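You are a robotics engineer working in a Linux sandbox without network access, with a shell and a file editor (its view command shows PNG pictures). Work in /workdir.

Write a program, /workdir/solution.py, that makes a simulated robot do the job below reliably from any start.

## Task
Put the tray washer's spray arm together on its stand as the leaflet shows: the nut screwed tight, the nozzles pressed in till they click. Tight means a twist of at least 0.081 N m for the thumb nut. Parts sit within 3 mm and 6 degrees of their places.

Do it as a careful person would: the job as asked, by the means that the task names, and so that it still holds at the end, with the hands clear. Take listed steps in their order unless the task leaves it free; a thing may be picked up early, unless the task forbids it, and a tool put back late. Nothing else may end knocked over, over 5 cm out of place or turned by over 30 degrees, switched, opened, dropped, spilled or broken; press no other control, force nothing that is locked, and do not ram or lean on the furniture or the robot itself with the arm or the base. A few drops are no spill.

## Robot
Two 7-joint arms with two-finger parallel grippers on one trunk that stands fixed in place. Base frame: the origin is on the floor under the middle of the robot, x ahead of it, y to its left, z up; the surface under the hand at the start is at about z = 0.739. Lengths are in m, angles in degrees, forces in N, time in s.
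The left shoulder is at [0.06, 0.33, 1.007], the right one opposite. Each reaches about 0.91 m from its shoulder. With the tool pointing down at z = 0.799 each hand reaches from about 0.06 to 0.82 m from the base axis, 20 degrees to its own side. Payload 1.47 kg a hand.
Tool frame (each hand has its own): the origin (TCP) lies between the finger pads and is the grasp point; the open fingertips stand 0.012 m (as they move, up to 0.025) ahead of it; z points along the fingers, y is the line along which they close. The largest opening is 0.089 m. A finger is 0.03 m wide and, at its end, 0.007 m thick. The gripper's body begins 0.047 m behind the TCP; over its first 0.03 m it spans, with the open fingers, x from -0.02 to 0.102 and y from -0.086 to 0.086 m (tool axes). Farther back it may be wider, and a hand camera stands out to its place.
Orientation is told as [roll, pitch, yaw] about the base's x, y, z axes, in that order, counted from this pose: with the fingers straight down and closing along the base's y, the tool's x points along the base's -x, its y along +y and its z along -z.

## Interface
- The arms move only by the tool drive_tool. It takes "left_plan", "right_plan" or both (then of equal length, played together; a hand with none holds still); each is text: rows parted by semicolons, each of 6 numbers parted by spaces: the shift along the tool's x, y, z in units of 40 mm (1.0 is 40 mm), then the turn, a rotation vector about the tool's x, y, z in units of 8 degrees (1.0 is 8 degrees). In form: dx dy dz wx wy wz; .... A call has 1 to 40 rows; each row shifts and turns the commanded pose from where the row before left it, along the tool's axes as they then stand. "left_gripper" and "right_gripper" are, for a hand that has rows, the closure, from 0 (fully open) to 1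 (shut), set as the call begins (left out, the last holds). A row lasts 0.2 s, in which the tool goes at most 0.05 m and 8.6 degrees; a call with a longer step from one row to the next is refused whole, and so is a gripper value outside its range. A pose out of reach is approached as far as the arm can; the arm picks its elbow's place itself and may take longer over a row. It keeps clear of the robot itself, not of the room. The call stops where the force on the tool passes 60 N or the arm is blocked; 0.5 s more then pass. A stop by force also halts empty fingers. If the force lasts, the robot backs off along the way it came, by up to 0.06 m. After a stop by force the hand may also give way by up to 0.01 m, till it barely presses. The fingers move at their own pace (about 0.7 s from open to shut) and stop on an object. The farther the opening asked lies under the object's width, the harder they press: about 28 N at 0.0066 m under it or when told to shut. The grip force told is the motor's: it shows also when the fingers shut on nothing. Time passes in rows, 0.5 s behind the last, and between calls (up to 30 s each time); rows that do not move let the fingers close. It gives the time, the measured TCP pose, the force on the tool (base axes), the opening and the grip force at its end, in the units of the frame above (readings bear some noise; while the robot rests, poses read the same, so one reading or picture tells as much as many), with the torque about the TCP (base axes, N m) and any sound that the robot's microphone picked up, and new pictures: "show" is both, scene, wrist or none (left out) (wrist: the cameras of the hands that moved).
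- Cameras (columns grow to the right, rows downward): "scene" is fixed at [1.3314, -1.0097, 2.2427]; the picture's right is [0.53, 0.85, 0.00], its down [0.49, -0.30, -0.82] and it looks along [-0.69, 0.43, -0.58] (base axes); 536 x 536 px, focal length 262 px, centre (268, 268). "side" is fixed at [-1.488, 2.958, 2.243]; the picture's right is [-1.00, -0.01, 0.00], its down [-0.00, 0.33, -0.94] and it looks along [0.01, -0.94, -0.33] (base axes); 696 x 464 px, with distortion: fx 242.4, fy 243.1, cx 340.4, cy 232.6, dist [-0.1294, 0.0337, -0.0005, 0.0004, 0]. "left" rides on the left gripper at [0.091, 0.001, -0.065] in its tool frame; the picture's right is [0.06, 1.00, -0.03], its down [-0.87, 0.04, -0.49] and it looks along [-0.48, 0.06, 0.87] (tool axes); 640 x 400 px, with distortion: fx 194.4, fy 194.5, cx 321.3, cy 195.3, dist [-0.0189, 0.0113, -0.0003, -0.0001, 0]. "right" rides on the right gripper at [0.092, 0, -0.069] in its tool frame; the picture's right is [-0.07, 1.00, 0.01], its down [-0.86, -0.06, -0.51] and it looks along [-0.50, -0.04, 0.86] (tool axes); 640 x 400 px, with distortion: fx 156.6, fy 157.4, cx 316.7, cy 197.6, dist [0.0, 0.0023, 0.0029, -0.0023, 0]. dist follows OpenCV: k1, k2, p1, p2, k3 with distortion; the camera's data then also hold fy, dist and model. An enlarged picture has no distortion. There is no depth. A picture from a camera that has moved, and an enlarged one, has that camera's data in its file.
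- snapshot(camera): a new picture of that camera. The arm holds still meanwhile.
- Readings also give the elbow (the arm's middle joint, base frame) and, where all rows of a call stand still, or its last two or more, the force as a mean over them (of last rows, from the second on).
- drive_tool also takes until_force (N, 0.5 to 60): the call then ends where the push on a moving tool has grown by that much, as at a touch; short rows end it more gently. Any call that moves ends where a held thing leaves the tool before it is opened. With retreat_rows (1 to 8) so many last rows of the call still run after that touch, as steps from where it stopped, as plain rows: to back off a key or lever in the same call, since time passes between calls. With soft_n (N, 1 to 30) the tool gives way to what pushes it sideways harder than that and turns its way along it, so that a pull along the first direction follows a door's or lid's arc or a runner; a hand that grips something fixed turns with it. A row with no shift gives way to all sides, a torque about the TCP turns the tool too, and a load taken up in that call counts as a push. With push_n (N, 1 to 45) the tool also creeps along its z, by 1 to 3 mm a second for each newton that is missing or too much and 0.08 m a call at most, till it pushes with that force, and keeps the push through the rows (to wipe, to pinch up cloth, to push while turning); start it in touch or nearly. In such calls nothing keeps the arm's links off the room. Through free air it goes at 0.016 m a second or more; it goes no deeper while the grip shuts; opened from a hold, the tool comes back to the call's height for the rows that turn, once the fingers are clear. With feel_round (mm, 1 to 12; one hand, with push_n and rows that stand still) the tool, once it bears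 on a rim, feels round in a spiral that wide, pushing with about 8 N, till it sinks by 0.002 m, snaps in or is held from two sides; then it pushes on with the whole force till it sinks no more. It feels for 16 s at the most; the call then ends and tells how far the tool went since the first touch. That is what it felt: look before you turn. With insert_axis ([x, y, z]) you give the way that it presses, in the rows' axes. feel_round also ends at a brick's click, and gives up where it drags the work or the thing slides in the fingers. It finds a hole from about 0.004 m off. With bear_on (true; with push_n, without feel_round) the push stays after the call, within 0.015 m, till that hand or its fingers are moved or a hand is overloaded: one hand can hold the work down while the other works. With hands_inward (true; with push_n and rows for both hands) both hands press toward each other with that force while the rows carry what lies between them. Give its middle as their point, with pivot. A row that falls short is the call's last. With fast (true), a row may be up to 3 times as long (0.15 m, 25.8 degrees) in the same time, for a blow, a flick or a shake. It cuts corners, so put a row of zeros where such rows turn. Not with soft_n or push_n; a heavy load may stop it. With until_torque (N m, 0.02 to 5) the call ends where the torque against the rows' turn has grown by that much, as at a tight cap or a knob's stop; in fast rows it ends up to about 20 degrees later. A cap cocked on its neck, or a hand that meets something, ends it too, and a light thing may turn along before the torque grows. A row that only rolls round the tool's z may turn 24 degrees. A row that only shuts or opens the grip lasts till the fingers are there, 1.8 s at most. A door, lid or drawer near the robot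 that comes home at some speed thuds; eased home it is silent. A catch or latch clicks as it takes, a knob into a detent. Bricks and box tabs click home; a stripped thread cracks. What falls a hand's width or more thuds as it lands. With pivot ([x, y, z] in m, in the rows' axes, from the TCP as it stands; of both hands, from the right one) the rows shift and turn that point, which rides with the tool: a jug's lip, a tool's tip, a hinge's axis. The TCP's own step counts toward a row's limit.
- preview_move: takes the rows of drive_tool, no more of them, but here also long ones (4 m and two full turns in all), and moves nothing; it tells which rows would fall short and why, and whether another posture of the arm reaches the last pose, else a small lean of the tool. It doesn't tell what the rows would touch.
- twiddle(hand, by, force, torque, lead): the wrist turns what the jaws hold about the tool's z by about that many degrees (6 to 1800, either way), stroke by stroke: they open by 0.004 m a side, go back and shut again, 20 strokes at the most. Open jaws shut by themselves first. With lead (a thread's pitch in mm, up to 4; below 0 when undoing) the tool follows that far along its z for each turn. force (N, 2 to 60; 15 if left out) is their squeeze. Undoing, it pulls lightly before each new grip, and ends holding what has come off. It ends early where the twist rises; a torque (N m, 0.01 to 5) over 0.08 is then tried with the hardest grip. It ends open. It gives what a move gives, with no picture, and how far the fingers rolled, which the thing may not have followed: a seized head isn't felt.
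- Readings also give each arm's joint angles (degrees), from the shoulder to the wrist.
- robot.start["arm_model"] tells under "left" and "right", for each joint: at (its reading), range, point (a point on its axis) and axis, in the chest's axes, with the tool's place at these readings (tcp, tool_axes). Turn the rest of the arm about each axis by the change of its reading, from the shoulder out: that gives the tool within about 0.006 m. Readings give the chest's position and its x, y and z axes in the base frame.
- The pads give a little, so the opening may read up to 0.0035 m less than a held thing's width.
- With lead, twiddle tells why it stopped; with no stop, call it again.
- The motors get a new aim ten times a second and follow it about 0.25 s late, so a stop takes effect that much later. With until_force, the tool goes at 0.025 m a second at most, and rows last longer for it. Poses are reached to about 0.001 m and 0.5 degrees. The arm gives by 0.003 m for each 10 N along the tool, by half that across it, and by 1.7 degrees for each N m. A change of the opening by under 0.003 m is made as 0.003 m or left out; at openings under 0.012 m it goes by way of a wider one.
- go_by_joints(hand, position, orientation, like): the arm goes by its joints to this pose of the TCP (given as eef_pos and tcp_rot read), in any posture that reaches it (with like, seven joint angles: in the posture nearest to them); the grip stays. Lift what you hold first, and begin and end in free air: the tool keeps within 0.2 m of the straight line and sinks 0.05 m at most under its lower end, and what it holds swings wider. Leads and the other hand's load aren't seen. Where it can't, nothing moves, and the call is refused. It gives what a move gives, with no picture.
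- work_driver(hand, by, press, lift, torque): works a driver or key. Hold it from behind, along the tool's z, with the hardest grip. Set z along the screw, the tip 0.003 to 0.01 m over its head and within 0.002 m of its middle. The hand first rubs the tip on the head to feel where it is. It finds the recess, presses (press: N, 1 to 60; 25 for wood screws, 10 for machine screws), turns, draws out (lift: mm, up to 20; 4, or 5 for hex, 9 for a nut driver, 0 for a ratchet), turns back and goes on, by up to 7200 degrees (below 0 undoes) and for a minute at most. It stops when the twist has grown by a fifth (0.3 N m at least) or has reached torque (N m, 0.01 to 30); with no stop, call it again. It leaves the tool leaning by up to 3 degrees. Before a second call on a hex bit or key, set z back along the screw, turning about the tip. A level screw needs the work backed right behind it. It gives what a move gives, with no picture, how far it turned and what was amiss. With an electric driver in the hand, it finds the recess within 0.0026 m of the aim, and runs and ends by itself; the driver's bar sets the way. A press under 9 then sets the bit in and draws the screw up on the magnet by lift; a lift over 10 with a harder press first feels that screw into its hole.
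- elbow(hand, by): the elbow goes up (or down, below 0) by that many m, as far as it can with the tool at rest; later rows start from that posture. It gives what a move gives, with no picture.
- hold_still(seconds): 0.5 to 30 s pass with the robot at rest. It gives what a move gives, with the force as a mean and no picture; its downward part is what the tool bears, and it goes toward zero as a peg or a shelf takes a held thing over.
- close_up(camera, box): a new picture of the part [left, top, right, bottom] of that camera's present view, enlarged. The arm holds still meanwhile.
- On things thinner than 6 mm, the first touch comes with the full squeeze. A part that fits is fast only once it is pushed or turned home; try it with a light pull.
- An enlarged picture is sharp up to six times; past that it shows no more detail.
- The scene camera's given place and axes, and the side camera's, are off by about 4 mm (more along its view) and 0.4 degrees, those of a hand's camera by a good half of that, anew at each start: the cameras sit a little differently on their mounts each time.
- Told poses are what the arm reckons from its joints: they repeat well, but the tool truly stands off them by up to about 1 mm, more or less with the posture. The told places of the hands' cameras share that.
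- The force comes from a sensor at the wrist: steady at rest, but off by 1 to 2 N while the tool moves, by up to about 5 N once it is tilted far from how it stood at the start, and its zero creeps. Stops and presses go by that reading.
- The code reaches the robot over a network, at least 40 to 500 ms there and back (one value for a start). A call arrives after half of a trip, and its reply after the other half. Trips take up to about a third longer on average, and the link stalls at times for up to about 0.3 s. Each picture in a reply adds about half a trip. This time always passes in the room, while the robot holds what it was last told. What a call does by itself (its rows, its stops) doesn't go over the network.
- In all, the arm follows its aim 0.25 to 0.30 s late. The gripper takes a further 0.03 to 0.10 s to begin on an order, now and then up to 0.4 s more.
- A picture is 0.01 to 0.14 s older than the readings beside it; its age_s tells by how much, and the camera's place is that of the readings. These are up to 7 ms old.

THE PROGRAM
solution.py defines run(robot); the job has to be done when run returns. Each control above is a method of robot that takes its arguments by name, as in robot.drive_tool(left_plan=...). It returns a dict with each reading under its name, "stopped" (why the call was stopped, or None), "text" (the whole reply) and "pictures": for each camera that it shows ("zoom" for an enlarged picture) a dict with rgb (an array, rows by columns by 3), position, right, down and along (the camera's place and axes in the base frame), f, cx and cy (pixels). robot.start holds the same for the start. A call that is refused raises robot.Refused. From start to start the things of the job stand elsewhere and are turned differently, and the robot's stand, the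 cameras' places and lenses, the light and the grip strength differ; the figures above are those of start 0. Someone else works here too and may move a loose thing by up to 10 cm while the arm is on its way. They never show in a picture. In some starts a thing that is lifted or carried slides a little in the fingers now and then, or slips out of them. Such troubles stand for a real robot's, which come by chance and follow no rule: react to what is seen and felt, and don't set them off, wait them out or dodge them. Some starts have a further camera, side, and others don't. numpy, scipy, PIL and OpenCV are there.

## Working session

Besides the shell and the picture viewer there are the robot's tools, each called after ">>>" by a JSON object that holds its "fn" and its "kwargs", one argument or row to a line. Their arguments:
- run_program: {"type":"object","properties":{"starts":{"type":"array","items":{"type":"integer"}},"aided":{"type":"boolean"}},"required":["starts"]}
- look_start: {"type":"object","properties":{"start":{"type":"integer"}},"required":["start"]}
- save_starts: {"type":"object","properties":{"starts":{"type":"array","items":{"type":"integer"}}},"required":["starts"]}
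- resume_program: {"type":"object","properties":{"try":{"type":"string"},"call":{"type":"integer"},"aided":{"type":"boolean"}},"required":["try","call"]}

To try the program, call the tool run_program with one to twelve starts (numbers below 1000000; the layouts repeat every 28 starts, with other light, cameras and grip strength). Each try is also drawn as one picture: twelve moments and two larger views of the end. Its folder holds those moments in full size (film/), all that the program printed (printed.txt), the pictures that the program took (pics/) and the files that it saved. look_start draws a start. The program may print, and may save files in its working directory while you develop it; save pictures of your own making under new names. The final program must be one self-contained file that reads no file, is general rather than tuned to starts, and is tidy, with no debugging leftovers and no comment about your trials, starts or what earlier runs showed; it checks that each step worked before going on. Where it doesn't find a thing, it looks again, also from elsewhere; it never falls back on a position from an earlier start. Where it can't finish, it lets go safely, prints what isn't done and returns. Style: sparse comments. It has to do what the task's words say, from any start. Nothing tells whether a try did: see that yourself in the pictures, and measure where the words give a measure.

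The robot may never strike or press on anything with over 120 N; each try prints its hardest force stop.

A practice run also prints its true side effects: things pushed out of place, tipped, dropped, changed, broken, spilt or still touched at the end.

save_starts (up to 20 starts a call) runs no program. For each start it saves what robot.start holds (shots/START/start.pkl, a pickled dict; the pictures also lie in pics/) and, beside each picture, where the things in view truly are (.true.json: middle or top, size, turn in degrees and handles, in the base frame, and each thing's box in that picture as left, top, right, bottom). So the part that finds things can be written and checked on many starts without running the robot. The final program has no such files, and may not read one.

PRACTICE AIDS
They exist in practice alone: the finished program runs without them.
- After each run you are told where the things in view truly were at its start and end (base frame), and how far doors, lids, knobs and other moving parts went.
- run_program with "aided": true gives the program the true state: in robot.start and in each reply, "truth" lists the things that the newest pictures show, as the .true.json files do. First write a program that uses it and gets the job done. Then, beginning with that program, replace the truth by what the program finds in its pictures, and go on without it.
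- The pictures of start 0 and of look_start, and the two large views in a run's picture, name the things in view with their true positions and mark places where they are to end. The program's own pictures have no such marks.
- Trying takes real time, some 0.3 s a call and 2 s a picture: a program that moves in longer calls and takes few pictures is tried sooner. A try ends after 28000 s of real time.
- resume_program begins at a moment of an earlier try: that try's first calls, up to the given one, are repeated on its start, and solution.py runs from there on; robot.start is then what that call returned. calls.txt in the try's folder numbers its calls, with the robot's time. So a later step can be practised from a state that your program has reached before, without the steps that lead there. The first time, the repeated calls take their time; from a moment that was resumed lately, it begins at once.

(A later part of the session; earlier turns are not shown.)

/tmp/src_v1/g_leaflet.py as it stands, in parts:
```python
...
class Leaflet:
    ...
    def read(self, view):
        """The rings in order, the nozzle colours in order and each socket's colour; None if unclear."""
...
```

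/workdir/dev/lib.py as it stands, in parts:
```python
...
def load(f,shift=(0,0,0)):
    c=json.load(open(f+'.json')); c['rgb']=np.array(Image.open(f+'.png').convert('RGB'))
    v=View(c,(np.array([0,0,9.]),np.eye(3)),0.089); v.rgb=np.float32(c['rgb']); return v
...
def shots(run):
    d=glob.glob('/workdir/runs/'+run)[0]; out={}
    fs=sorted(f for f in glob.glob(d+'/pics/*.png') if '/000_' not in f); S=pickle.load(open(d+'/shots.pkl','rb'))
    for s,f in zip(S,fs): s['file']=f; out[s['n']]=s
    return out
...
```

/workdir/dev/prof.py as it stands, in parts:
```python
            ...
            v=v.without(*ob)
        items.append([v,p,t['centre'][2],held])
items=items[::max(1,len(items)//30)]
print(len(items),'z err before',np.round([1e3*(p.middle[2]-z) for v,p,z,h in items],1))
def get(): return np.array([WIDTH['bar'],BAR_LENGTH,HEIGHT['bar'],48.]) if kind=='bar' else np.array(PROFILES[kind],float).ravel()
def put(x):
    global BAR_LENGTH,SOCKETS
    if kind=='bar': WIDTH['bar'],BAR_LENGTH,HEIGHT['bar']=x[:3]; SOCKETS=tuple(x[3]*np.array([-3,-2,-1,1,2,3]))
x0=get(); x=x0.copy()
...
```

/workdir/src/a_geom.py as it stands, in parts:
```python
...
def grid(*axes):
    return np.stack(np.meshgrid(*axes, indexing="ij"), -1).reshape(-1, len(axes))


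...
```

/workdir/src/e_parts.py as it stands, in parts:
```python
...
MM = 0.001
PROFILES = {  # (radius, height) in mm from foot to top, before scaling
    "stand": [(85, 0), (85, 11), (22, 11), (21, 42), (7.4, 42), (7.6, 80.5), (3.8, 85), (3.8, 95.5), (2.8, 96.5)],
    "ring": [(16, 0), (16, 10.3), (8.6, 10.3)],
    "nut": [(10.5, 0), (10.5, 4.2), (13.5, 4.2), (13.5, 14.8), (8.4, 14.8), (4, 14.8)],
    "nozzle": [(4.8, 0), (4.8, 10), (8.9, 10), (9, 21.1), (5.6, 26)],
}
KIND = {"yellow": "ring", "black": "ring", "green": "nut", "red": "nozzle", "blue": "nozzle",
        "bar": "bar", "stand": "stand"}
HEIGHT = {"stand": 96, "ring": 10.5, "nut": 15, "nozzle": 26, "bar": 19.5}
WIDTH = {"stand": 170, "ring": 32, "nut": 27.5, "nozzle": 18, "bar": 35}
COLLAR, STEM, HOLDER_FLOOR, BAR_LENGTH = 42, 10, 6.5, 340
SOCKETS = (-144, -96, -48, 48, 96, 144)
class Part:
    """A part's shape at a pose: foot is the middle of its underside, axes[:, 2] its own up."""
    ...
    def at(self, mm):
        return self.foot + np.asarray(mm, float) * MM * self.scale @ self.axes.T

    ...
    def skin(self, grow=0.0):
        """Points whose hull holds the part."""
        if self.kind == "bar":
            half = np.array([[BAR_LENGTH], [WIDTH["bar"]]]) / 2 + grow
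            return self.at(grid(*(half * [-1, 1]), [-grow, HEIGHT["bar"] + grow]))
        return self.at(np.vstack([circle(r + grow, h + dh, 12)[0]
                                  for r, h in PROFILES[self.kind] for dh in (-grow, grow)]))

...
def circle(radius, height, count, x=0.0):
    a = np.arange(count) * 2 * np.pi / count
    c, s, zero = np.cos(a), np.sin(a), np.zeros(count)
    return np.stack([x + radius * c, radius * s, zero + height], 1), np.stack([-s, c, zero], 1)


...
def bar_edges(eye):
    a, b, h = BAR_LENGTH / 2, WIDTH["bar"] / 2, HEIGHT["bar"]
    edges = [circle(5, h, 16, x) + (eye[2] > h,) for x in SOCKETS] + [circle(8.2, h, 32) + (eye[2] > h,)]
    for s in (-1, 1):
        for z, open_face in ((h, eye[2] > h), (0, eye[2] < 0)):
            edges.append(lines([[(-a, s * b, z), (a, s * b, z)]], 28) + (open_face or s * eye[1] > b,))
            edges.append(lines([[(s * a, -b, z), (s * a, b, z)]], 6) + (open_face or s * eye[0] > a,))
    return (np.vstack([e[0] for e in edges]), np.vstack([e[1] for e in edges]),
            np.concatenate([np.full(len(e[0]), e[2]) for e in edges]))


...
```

View /workdir/pics/a.png

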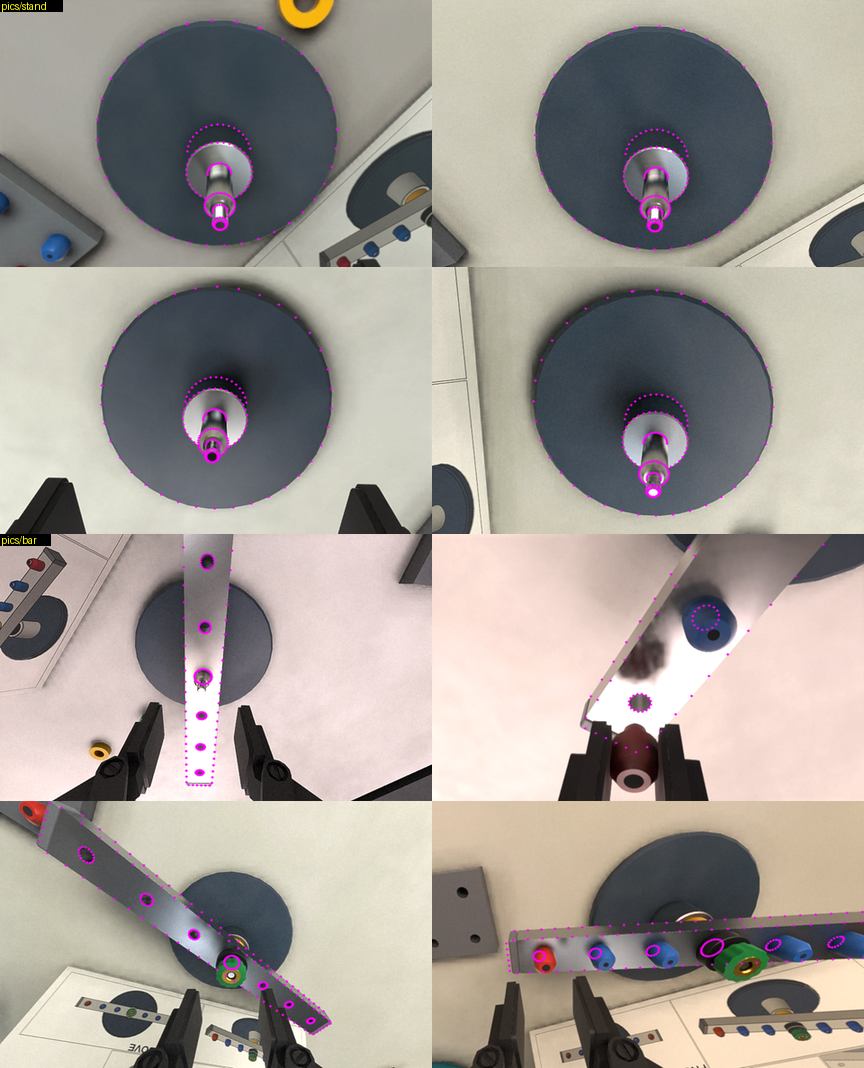

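```bash
cd /workdir && python3 - <<'E'
s=open('src/e_parts.py').read()
a=s.index('PROFILES = {'); b=s.index('KIND = ')
s=s[:a]+'''PROFILES = {  # (radius, height) in mm from foot to top, before scaling
    "stand": [(85, 0), (85, 11), (22, 11), (20.8, 42), (7.4, 42), (7.7, 80.5), (3.7, 85), (3.7, 95.5), (2.8, 96.5)],
    "ring": [(16.05, 0.1), (16, 10.7), (8.7, 10.7)],
    "nut": [(10.8, 0.3), (10.8, 4.4), (13.8, 4.4), (13.8, 14.5), (8.6, 15), (4.2, 15)],
    "nozzle": [(4.6, 1.2), (4.8, 10), (9, 10), (9.15, 21.4), (5.7, 26.4)],
}
'''+s[b:]
s=s.replace('"ring": 10.5, "nut": 15, "nozzle": 26, "bar": 19.5}','"ring": 10.7, "nut": 15, "nozzle": 26, "bar": 18.7}').replace('"nozzle": 18, "bar": 35}','"nozzle": 18, "bar": 34}')
s=s.replace("COLLAR, STEM, HOLDER_FLOOR, BAR_LENGTH = 42, 10, 6.5, 340","COLLAR, STEM, HOLDER_FLOOR, BAR_LENGTH, SOCKET_RADIUS = 42.3, 10, 6.5, 338, 4.8")
s=s.replace("circle(5, h, 16, x)","circle(SOCKET_RADIUS, h, 24, x)")
s=s.replace('''            half = np.array([[BAR_LENGTH], [WIDTH["bar"]]]) / 2 + grow
            return self.at(grid(*(half * [-1, 1]), [-grow, HEIGHT["bar"] + grow]))''','''            a, b = BAR_LENGTH / 2 + grow, WIDTH["bar"] / 2 + grow
            return self.at(grid(np.linspace(-a, a, 17), [-b, b], [-grow, HEIGHT["bar"] + grow]))''')
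open('src/e_parts.py','w').write(s)
s=open('dev/prof.py').read()
s=s.replace("BAR_LENGTH,HEIGHT['bar'],48.","BAR_LENGTH,SOCKET_RADIUS,48.").replace("global BAR_LENGTH,SOCKETS","global BAR_LENGTH,SOCKETS,SOCKET_RADIUS").replace("BAR_LENGTH,HEIGHT['bar']=x","BAR_LENGTH,SOCKET_RADIUS=x")
s=s.replace("items.append([v,p,t['centre'][2],held])","""for u in s['truth'].get('spray arm',[]): sc=u['size'][0]/.34
        if 'sc' in dir() and abs(sc/p.scale-1)<.012: p=Part(p.name,p.foot,sc,p.axes)
        items.append([v,p,t['centre'][2],held])""")
open('dev/prof.py','w').write(s)
E
python3 dev/prof.py bar '022*' 018_start39 | tail -3; python3 - <<'E'
import pickle,glob
for f in sorted(glob.glob('/workdir/runs/022*/shots.pkl')):
    S=pickle.load(open(f,'rb')); print(f,S[-1]['scale'],[s['truth']['spray arm'][0]['size'][0]/.34 for s in S if 'spray arm' in s['truth']][0],S[-1]['table'],[s['truth']['spindle stand'][0]['foot_top_z'] for s in S if 'spindle stand' in s['truth']][0])
E
```

```text
[[34.07, 336.02], [4.9, 47.36]] [1681. 3331.] res 0.2500000000000178
z err after [-0.1  0.2 -0.1 -0.1  0.1 -0.1 -0.8 -0.3 -0.4 -0.3 -0.2 -0.2 -0.4  0.1 -0.2 -0.1 -0.5 -0.8 -0.1 -0.5  0.5 -0.5  0.2  0.8  0.8  0.7  0.5  0.6  0.2  0.2  0.2
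 -0.1  0.2 -0.8  0.1  0.2  0.2  0.   0.1 -0.4 -0.3 -0.3 -0.3 -0.7 -1.2 -1.5 -1.5 -1.5 -1.5 -1.5  0.4  0.9  0.3  0.3  0.3]
/workdir/runs/022_start1/shots.pkl 1.049803968378169 1.0499999999999998 0.7381458395250644 [0.739, 0.84]
/workdir/runs/022_start34/shots.pkl 1.0204098994894661 1.0294117647058822 0.7439329340091644 [0.743, 0.842]
/workdir/runs/022_start39/shots.pkl 0.9693100890219347 0.9764705882352941 0.7493810790265032 [0.748, 0.842]
/workdir/runs/022_start44/shots.pkl 1.0117991775432078 1.0235294117647058 0.7373078944400623 [0.737, 0.835]
```

```bash
cd /workdir && cat build.sh && wc -l src/*.py
```

```text
#!/bin/sh
cd /workdir && cat src/*.py "$@" > solution.py && python3 -m py_compile solution.py && wc -l solution.py
  109 src/a_geom.py
   60 src/b_kin.py
  116 src/c_view.py
   56 src/d_fit.py
  136 src/e_parts.py
  105 src/f_find.py
   85 src/g_leaflet.py
  264 src/h_hand.py
  237 src/i_bench.py
  211 src/j_fetch.py
  257 src/k_job.py
 1636 total
```

```bash
cd /workdir && cat src/a_geom.py src/b_kin.py src/c_view.py src/d_fit.py
```

```text
"""Assembles the tray washer's spray arm on its stand as the leaflet shows."""
import copy
import itertools
from contextlib import suppress
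from functools import partial

import cv2
import numpy as np
from scipy import ndimage
from scipy.spatial.distance import cdist
from scipy.spatial.transform import Rotation

HANDS = ("left", "right")
SIDE = {"left": 1, "right": -1}
UP = np.array([0.0, 0.0, 1.0])
TOOL_DOWN = np.diag([-1.0, 1.0, -1.0])


class Trouble(Exception):
    """A step did not work out."""


class Missing(Trouble):
    """A part is nowhere to be seen."""


# ---------------------------------------------------------------- geometry

def unit(v):
    v = np.asarray(v, float)
    return v / np.maximum(np.linalg.norm(v, axis=-1, keepdims=True), 1e-12)


def norm(v):
    return float(np.linalg.norm(v))


def wrap(angle, period=360.0):
    return (angle + period / 2) % period - period / 2


def heading(degrees):
    a = np.radians(degrees)
    return np.array([np.cos(a), np.sin(a), 0.0])


def bearing(v):
    return float(np.degrees(np.arctan2(v[1], v[0])))


def at_height(p, z):
    return np.array([p[0], p[1], z], float)


def rot(vector):
    return cv2.Rodrigues(np.asarray(vector, float))[0]


def rot_vector(matrix):
    return Rotation.from_matrix(matrix).as_rotvec()


def turn(axis, degrees):
    return rot(unit(axis) * np.radians(degrees))


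def angle_between(a, b):
    return float(np.degrees(np.arccos(np.clip(unit(a) @ unit(b), -1, 1))))


def tool_axes(yaw, lean=0.0, side=0.0):
    """Fingers down and the camera looking toward yaw; lean swings the tips that way, side to its left."""
    return turn(UP, yaw) @ turn([1, 0, 0], side) @ turn([0, -1, 0], lean) @ TOOL_DOWN


def tool_yaw(pose):
    return bearing(np.cross(pose[1][:, 1], UP))


def between(a, b, step, degrees):
    """Evenly spaced poses after pose a, up to pose b."""
    w = rot_vector(a[1].T @ b[1])
    n = int(max(1, np.ceil(norm(b[0] - a[0]) / step), np.ceil(np.degrees(norm(w)) / degrees)))
    return [(a[0] + (b[0] - a[0]) * i / n, a[1] @ rot(w * i / n)) for i in range(1, n + 1)]


def raised(pose, by):
    return pose[0] + UP * by, pose[1]


def cheapest(options, extra):
    """The (total cost, option) that is least among (cost, option) pairs once extra(option) is added."""
    best = (np.inf, None)
    for cost, option in sorted(options, key=lambda pair: pair[0]):
        if cost >= best[0]:
            break
        best = min(best, (cost + extra(option), option), key=lambda pair: pair[0])
    return best


def grid(*axes):
    return np.stack(np.meshgrid(*axes, indexing="ij"), -1).reshape(-1, len(axes))


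def tip_length(width):
    """How far the fingertips stand ahead of the TCP at this opening."""
    return float(np.interp(width, [0, 0.02, 0.035, 0.053, 0.07, 0.089], [0.025, 0.025, 0.0245, 0.0225, 0.0185, 0.012]))


# ---------------------------------------------------------------- arm model

STRETCHED = np.radians(30)
STRAIGHT_WRIST = np.radians(8)
ELBOW_OFFSET = 0.40


class Kinematics:
    def __init__(self, model, chest):
        self.zero = np.radians(model["at"])
        self.limits = np.radians(model["range"])
        self.points = np.array(model["point"] + [model["tcp"]]) + chest
        self.axes = unit(model["axis"])
        self.tool = Rotation.from_matrix(np.array(model["tool_axes"]).T).as_matrix()
        self.shoulder = self.points[0]
        self.sense = np.sign(self.axes[0][2])

    def forward(self, q):
        """A point on each joint's axis and the TCP, the joints' axes, and the tool's axes."""
        points, axes, R = [self.points[0]], [], np.eye(3)
        for i in range(7):
            axes.append(R @ self.axes[i])
            R = R @ rot(self.axes[i] * (q[i] - self.zero[i]))
            points.append(points[-1] + R @ (self.points[i + 1] - self.points[i]))
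        return np.array(points), np.array(axes), R @ self.tool

    def pose(self, q):
        points, _, R = self.forward(q)
        return points[7], R

    def solve(self, q, pose):
        """The posture near q, with the same twist of the upper arm, that reaches the pose; or None."""
        q, joints = np.array(q, float), [0, 1, 3, 4, 5, 6]
        for _ in range(15):
            points, axes, R = self.forward(q)
            error = np.r_[pose[0] - points[7], cv2.Rodrigues(pose[1] @ R.T)[0].ravel()]
            if norm(error) < 3e-4:
                inside = np.minimum(q - self.limits[:, 0], self.limits[:, 1] - q).min() > np.radians(3)
                return q if inside and q[3] > STRETCHED and q[5] > STRAIGHT_WRIST else None
            J = np.hstack([np.cross(axes, points[7] - points[:7]), axes]).T[:, joints]
            change = J.T @ np.linalg.solve(J @ J.T + 1e-5 * np.eye(6), error)
            q[joints] += change * min(1.0, 0.5 / np.abs(change).max())
        return None

    def elbow_up(self, pose):
        """The posture with the elbow straight above the line from shoulder to wrist, or None."""
        p, R = pose
        out = p - 0.247 * R[:, 2] - self.shoulder
        if norm(out) > 0.73:
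            return None
        way = heading(bearing(out))
        lean = np.arctan2(R[:, 2] @ way, -R[2, 2])
        wrist = out - 0.076 * (way * np.cos(lean) + UP * np.sin(lean))
        d = np.clip(norm(wrist), 0.15, 0.64)
        upper, fore = 0.2977, 0.3512
        q2 = np.arctan2(wrist @ way, wrist[2]) - np.arccos((d * d + upper ** 2 - fore ** 2) / (2 * d * upper)) - 0.177
        q4 = np.pi - np.arccos((upper ** 2 + fore ** 2 - d * d) / (2 * upper * fore)) + ELBOW_OFFSET
        q7 = np.radians(wrap(self.sense * (bearing(out) - tool_yaw(pose)) - 180))
        seed = [self.sense * np.radians(bearing(out)), q2, 0, q4, 0, np.pi - q2 - q4 - lean, q7]
        return self.solve(seed, pose)


# ---------------------------------------------------------------- pictures

HUES = {"red": (-3, 24), "yellow": (48, 13), "green": (118, 42), "blue": (214, 22)}


def ramp(value, low, high):
    return np.clip((value - low) / (high - low), 0, 1)


class Colours:
    """Lightness, hue and saturation of log colours, against the plain background among the samples."""

    def __init__(self, tone, samples):
        tint = samples - samples.mean(1, keepdims=True)
        plain = samples[np.argsort(np.abs(tint - np.median(tint, 0)).sum(1))[:int(0.85 * len(samples))]]
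        plain = plain[np.argsort(plain.mean(1))[int(0.45 * len(plain)):int(0.85 * len(plain))]]
        r, g, b = np.moveaxis(tone - np.median(plain, 0), -1, 0)
        warm, lime = r - (g + b) / 2, (g - b) * 0.866
        self.light = (r + g + b) / 3
        self.hue = np.degrees(np.arctan2(lime, warm))
        self.saturation = np.hypot(warm, lime)

    def like(self, name):
        if name == "black":
            return ramp(-self.light, 0.25, 0.55) * ramp(self.saturation, 0.22, 0.12)
        if name == "stand":
            return ramp(-self.light, 0.15, 0.35) * ramp(self.saturation * np.cos(np.radians(self.hue - 216)), 0.04, 0.1) \
                * ramp(self.saturation, 0.55, 0.4)
        hue, spread = HUES[name]
        return ramp(self.saturation, *((0.15, 0.3) if name == "green" else (0.26, 0.42))) \
            * ramp(np.abs(wrap(self.hue - hue)), 1.3 * spread, 0.7 * spread)


class Camera:
    def __init__(self, picture):
        self.height, self.width = np.shape(picture["rgb"])[:2]
        self.origin = np.array(picture["position"], float)
        self.axes = np.array([picture["right"], picture["down"], picture["along"]], float)
        self.f = np.array([picture["f"], picture.get("fy", picture["f"])], float)
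        self.centre = np.array([picture["cx"], picture["cy"]], float) - 0.5
        self.dist = np.array(picture.get("dist", np.zeros(5)), float)

    def carried(self, old, new):
        camera, R = copy.copy(self), new[1] @ old[1].T
        camera.origin, camera.axes = new[0] + R @ (self.origin - old[0]), self.axes @ R.T
        return camera

    def distort(self, xy):
        if not self.dist.any():
            return xy
        k1, k2, p1, p2, k3 = self.dist
        x, y = xy[..., 0], xy[..., 1]
        r2 = np.minimum(x * x + y * y, 7.0)
        gain = 1 + r2 * (k1 + r2 * (k2 + r2 * k3))
        return np.stack([x * gain + 2 * p1 * x * y + p2 * (r2 + 2 * x * x),
                         y * gain + p1 * (r2 + 2 * y * y) + 2 * p2 * x * y], -1)

    def project(self, points):
        c = (np.asarray(points) - self.origin) @ self.axes.T
        pixels = self.distort(c[..., :2] / np.maximum(c[..., 2:], 1e-3)) * self.f + self.centre
        ahead = np.hypot(c[..., 0], c[..., 1]) < 3.5 * c[..., 2]
        return np.where(ahead[..., None], pixels, -1e4)

    def frames(self, points, border=4):
        pixels = self.project(points)
        return ((pixels > border) & (pixels < np.array([self.width, self.height]) - border)).all(-1)


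class View(Camera):
    """A hand's picture; open is 1 where nothing is known to block the view."""

    def __init__(self, picture, pose, opening):
        super().__init__(picture)
        self.pose, self.opening = pose, opening
        self.image = cv2.GaussianBlur(np.asarray(picture["rgb"], np.float32) + 12, (0, 0), 0.8)
        self.tone = np.log(self.image)
        self.open = np.ones((self.height, self.width), np.float32)
        self.mask_gripper()
        self.colours = Colours(self.tone, self.tone[::4, ::4][self.open[::4, ::4] >= self.open[::4, ::4].mean()])

    @staticmethod
    def sample(image, pixels):
        pixels = np.asarray(pixels, np.float32)
        flat = pixels.reshape(-1, 2)
        padded = np.vstack([flat, np.zeros((1024 - len(flat) % 1024, 2), np.float32)]).reshape(-1, 1024, 2)
        values = cv2.remap(np.asarray(image, np.float32), padded, None, cv2.INTER_LINEAR)
        return values.reshape((-1,) + image.shape[2:])[:len(flat)].reshape(pixels.shape[:-1] + image.shape[2:])

    def shows(self, points):
        return self.sample(self.open, self.project(points)) > 0.99

    def hull(self, points):
        mask = np.zeros((self.height, self.width), np.uint8)
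        pixels = self.project(points).reshape(-1, 2)
        pixels = pixels[pixels[:, 0] > -9e3]
        if len(pixels) > 2:
            cv2.fillConvexPoly(mask, cv2.convexHull(np.round(pixels).astype(np.int32)), 1)
        return mask > 0

    def without(self, *bodies):
        view = copy.copy(self)
        for points in bodies:
            view.open = view.open * ~self.hull(points)
        return view

    def mask_gripper(self):
        (p, R), w, tip = self.pose, self.opening / 2, tip_length(self.opening)
        body = self.hull(p + grid([-0.02, 0.05], np.linspace(-0.045, 0.045, 9), [-0.062, -0.054]) @ R.T)
        self.open[np.maximum.accumulate(body, 0)] = 0
        for s in (-1, 1):
            for box in (grid([-0.016, 0.016], s * np.array([w, w + 0.009]), [tip + 0.001, -0.03]),
                        grid([-0.016, 0.016], s * np.array([w, w + 0.015]), [tip - 0.017, -0.03]),
                        grid([-0.02, 0.02], s * np.linspace(w, w + 0.04, 5), [tip - 0.04, -0.06])):
                self.open[self.hull(p + box @ R.T)] = 0


# ---------------------------------------------------------------- fitting outlines to pictures

def edge_profiles(view, outline, x, reach, samples):
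    """Edge strength across each visible point of an outline, and how each parameter shifts that point."""
    points, tangents, visible = outline(x, view)
    pixels = view.project(points)
    along = unit(view.project(points + 1e-4 * tangents) - pixels)
    across = along[:, ::-1] * [1, -1]
    shifts = np.stack([((view.project(outline(x + 0.01 * d, view)[0]) - pixels) * across).sum(1) * 100
                       for d in np.diag(reach)], 1)
    span = np.linalg.norm(shifts, axis=1) * 1.3 + 4
    keep = visible & view.shows(points) & (span < 400)
    pixels, along, across, shifts, span = (a[keep] for a in (pixels, along, across, shifts, span))
    line = pixels[:, None] + across[:, None] * (span[:, None] * np.linspace(-1, 1, samples))[..., None]
    usual = np.exp(view.sample(view.tone, line).mean(1, keepdims=True)) + 5
    slope, askew = (np.linalg.norm((view.sample(view.image, line + d) - view.sample(view.image, line - d)) / usual, axis=2)
                    for d in (across[:, None], along[:, None]))
    strength = np.maximum(slope - askew, 0) * (view.sample(view.open, line) > 0.99)
    nearby = ndimage.maximum_filter1d(strength, samples // 3, axis=1)
    return strength / (nearby + 0.08), shifts / span[:, None] * (samples // 2)


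def fit(views, outline, start, reach, rounds=(1, 0.4, 0.15), samples=121):
    """The parameters within reach of start that lay the outline on the pictures' edges, and how well (0 to 1)."""
    def places(trials):
        return np.clip(np.rint(trials @ shifts.T).astype(int) + samples // 2, 0, samples - 1)

    x, random, quality = np.array(start, float), np.random.default_rng(0), 0.0
    offsets = np.arange(samples) - samples // 2
    for share in rounds:
        step = np.array(reach, float) * share
        strength, shifts = (np.vstack(a) for a in zip(*[edge_profiles(v, outline, x, step, samples) for v in views]))
        if len(strength) < 12:
            return x, 0.0
        best, rows = np.zeros(len(x)), np.arange(len(strength))
        for spread, blur, count in ((1, 4, 1500), (0.4, 2.5, 500), (0.15, 1.5, 300)):
            trials = np.vstack([best, best + spread * random.uniform(-1, 1, (count, len(x)))])
            smooth = ndimage.gaussian_filter1d(strength, blur, axis=1)
            best = trials[smooth[rows, places(trials)].mean(1).argmax()]
        for width in (6, 6, 5, 5, 4, 4):
            pull = smooth * np.exp(-0.5 * ((offsets - (shifts @ best)[:, None]) / (2 * width)) ** 2)
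            miss = offsets[pull.argmax(1)] - shifts @ best
            weighted = shifts.T * pull.max(1) / (1 + (2 * miss / width) ** 2)
            best = best + np.linalg.solve(weighted @ shifts + 20 * np.eye(len(x)), weighted @ miss)
        x, quality = x + best * step, float(smooth[rows, places(best)].mean())
    return x, quality


def lines(ends, count):
    """Points and directions along straight edges, each given by its two ends."""
    ends = np.asarray(ends, float)
    a, d = ends[:, :1], ends[:, 1:] - ends[:, :1]
    points = a + d * ((np.arange(count) + 0.5) / count)[:, None]
    return points.reshape(-1, 3), np.repeat(unit(d[:, 0]), count, 0)
```

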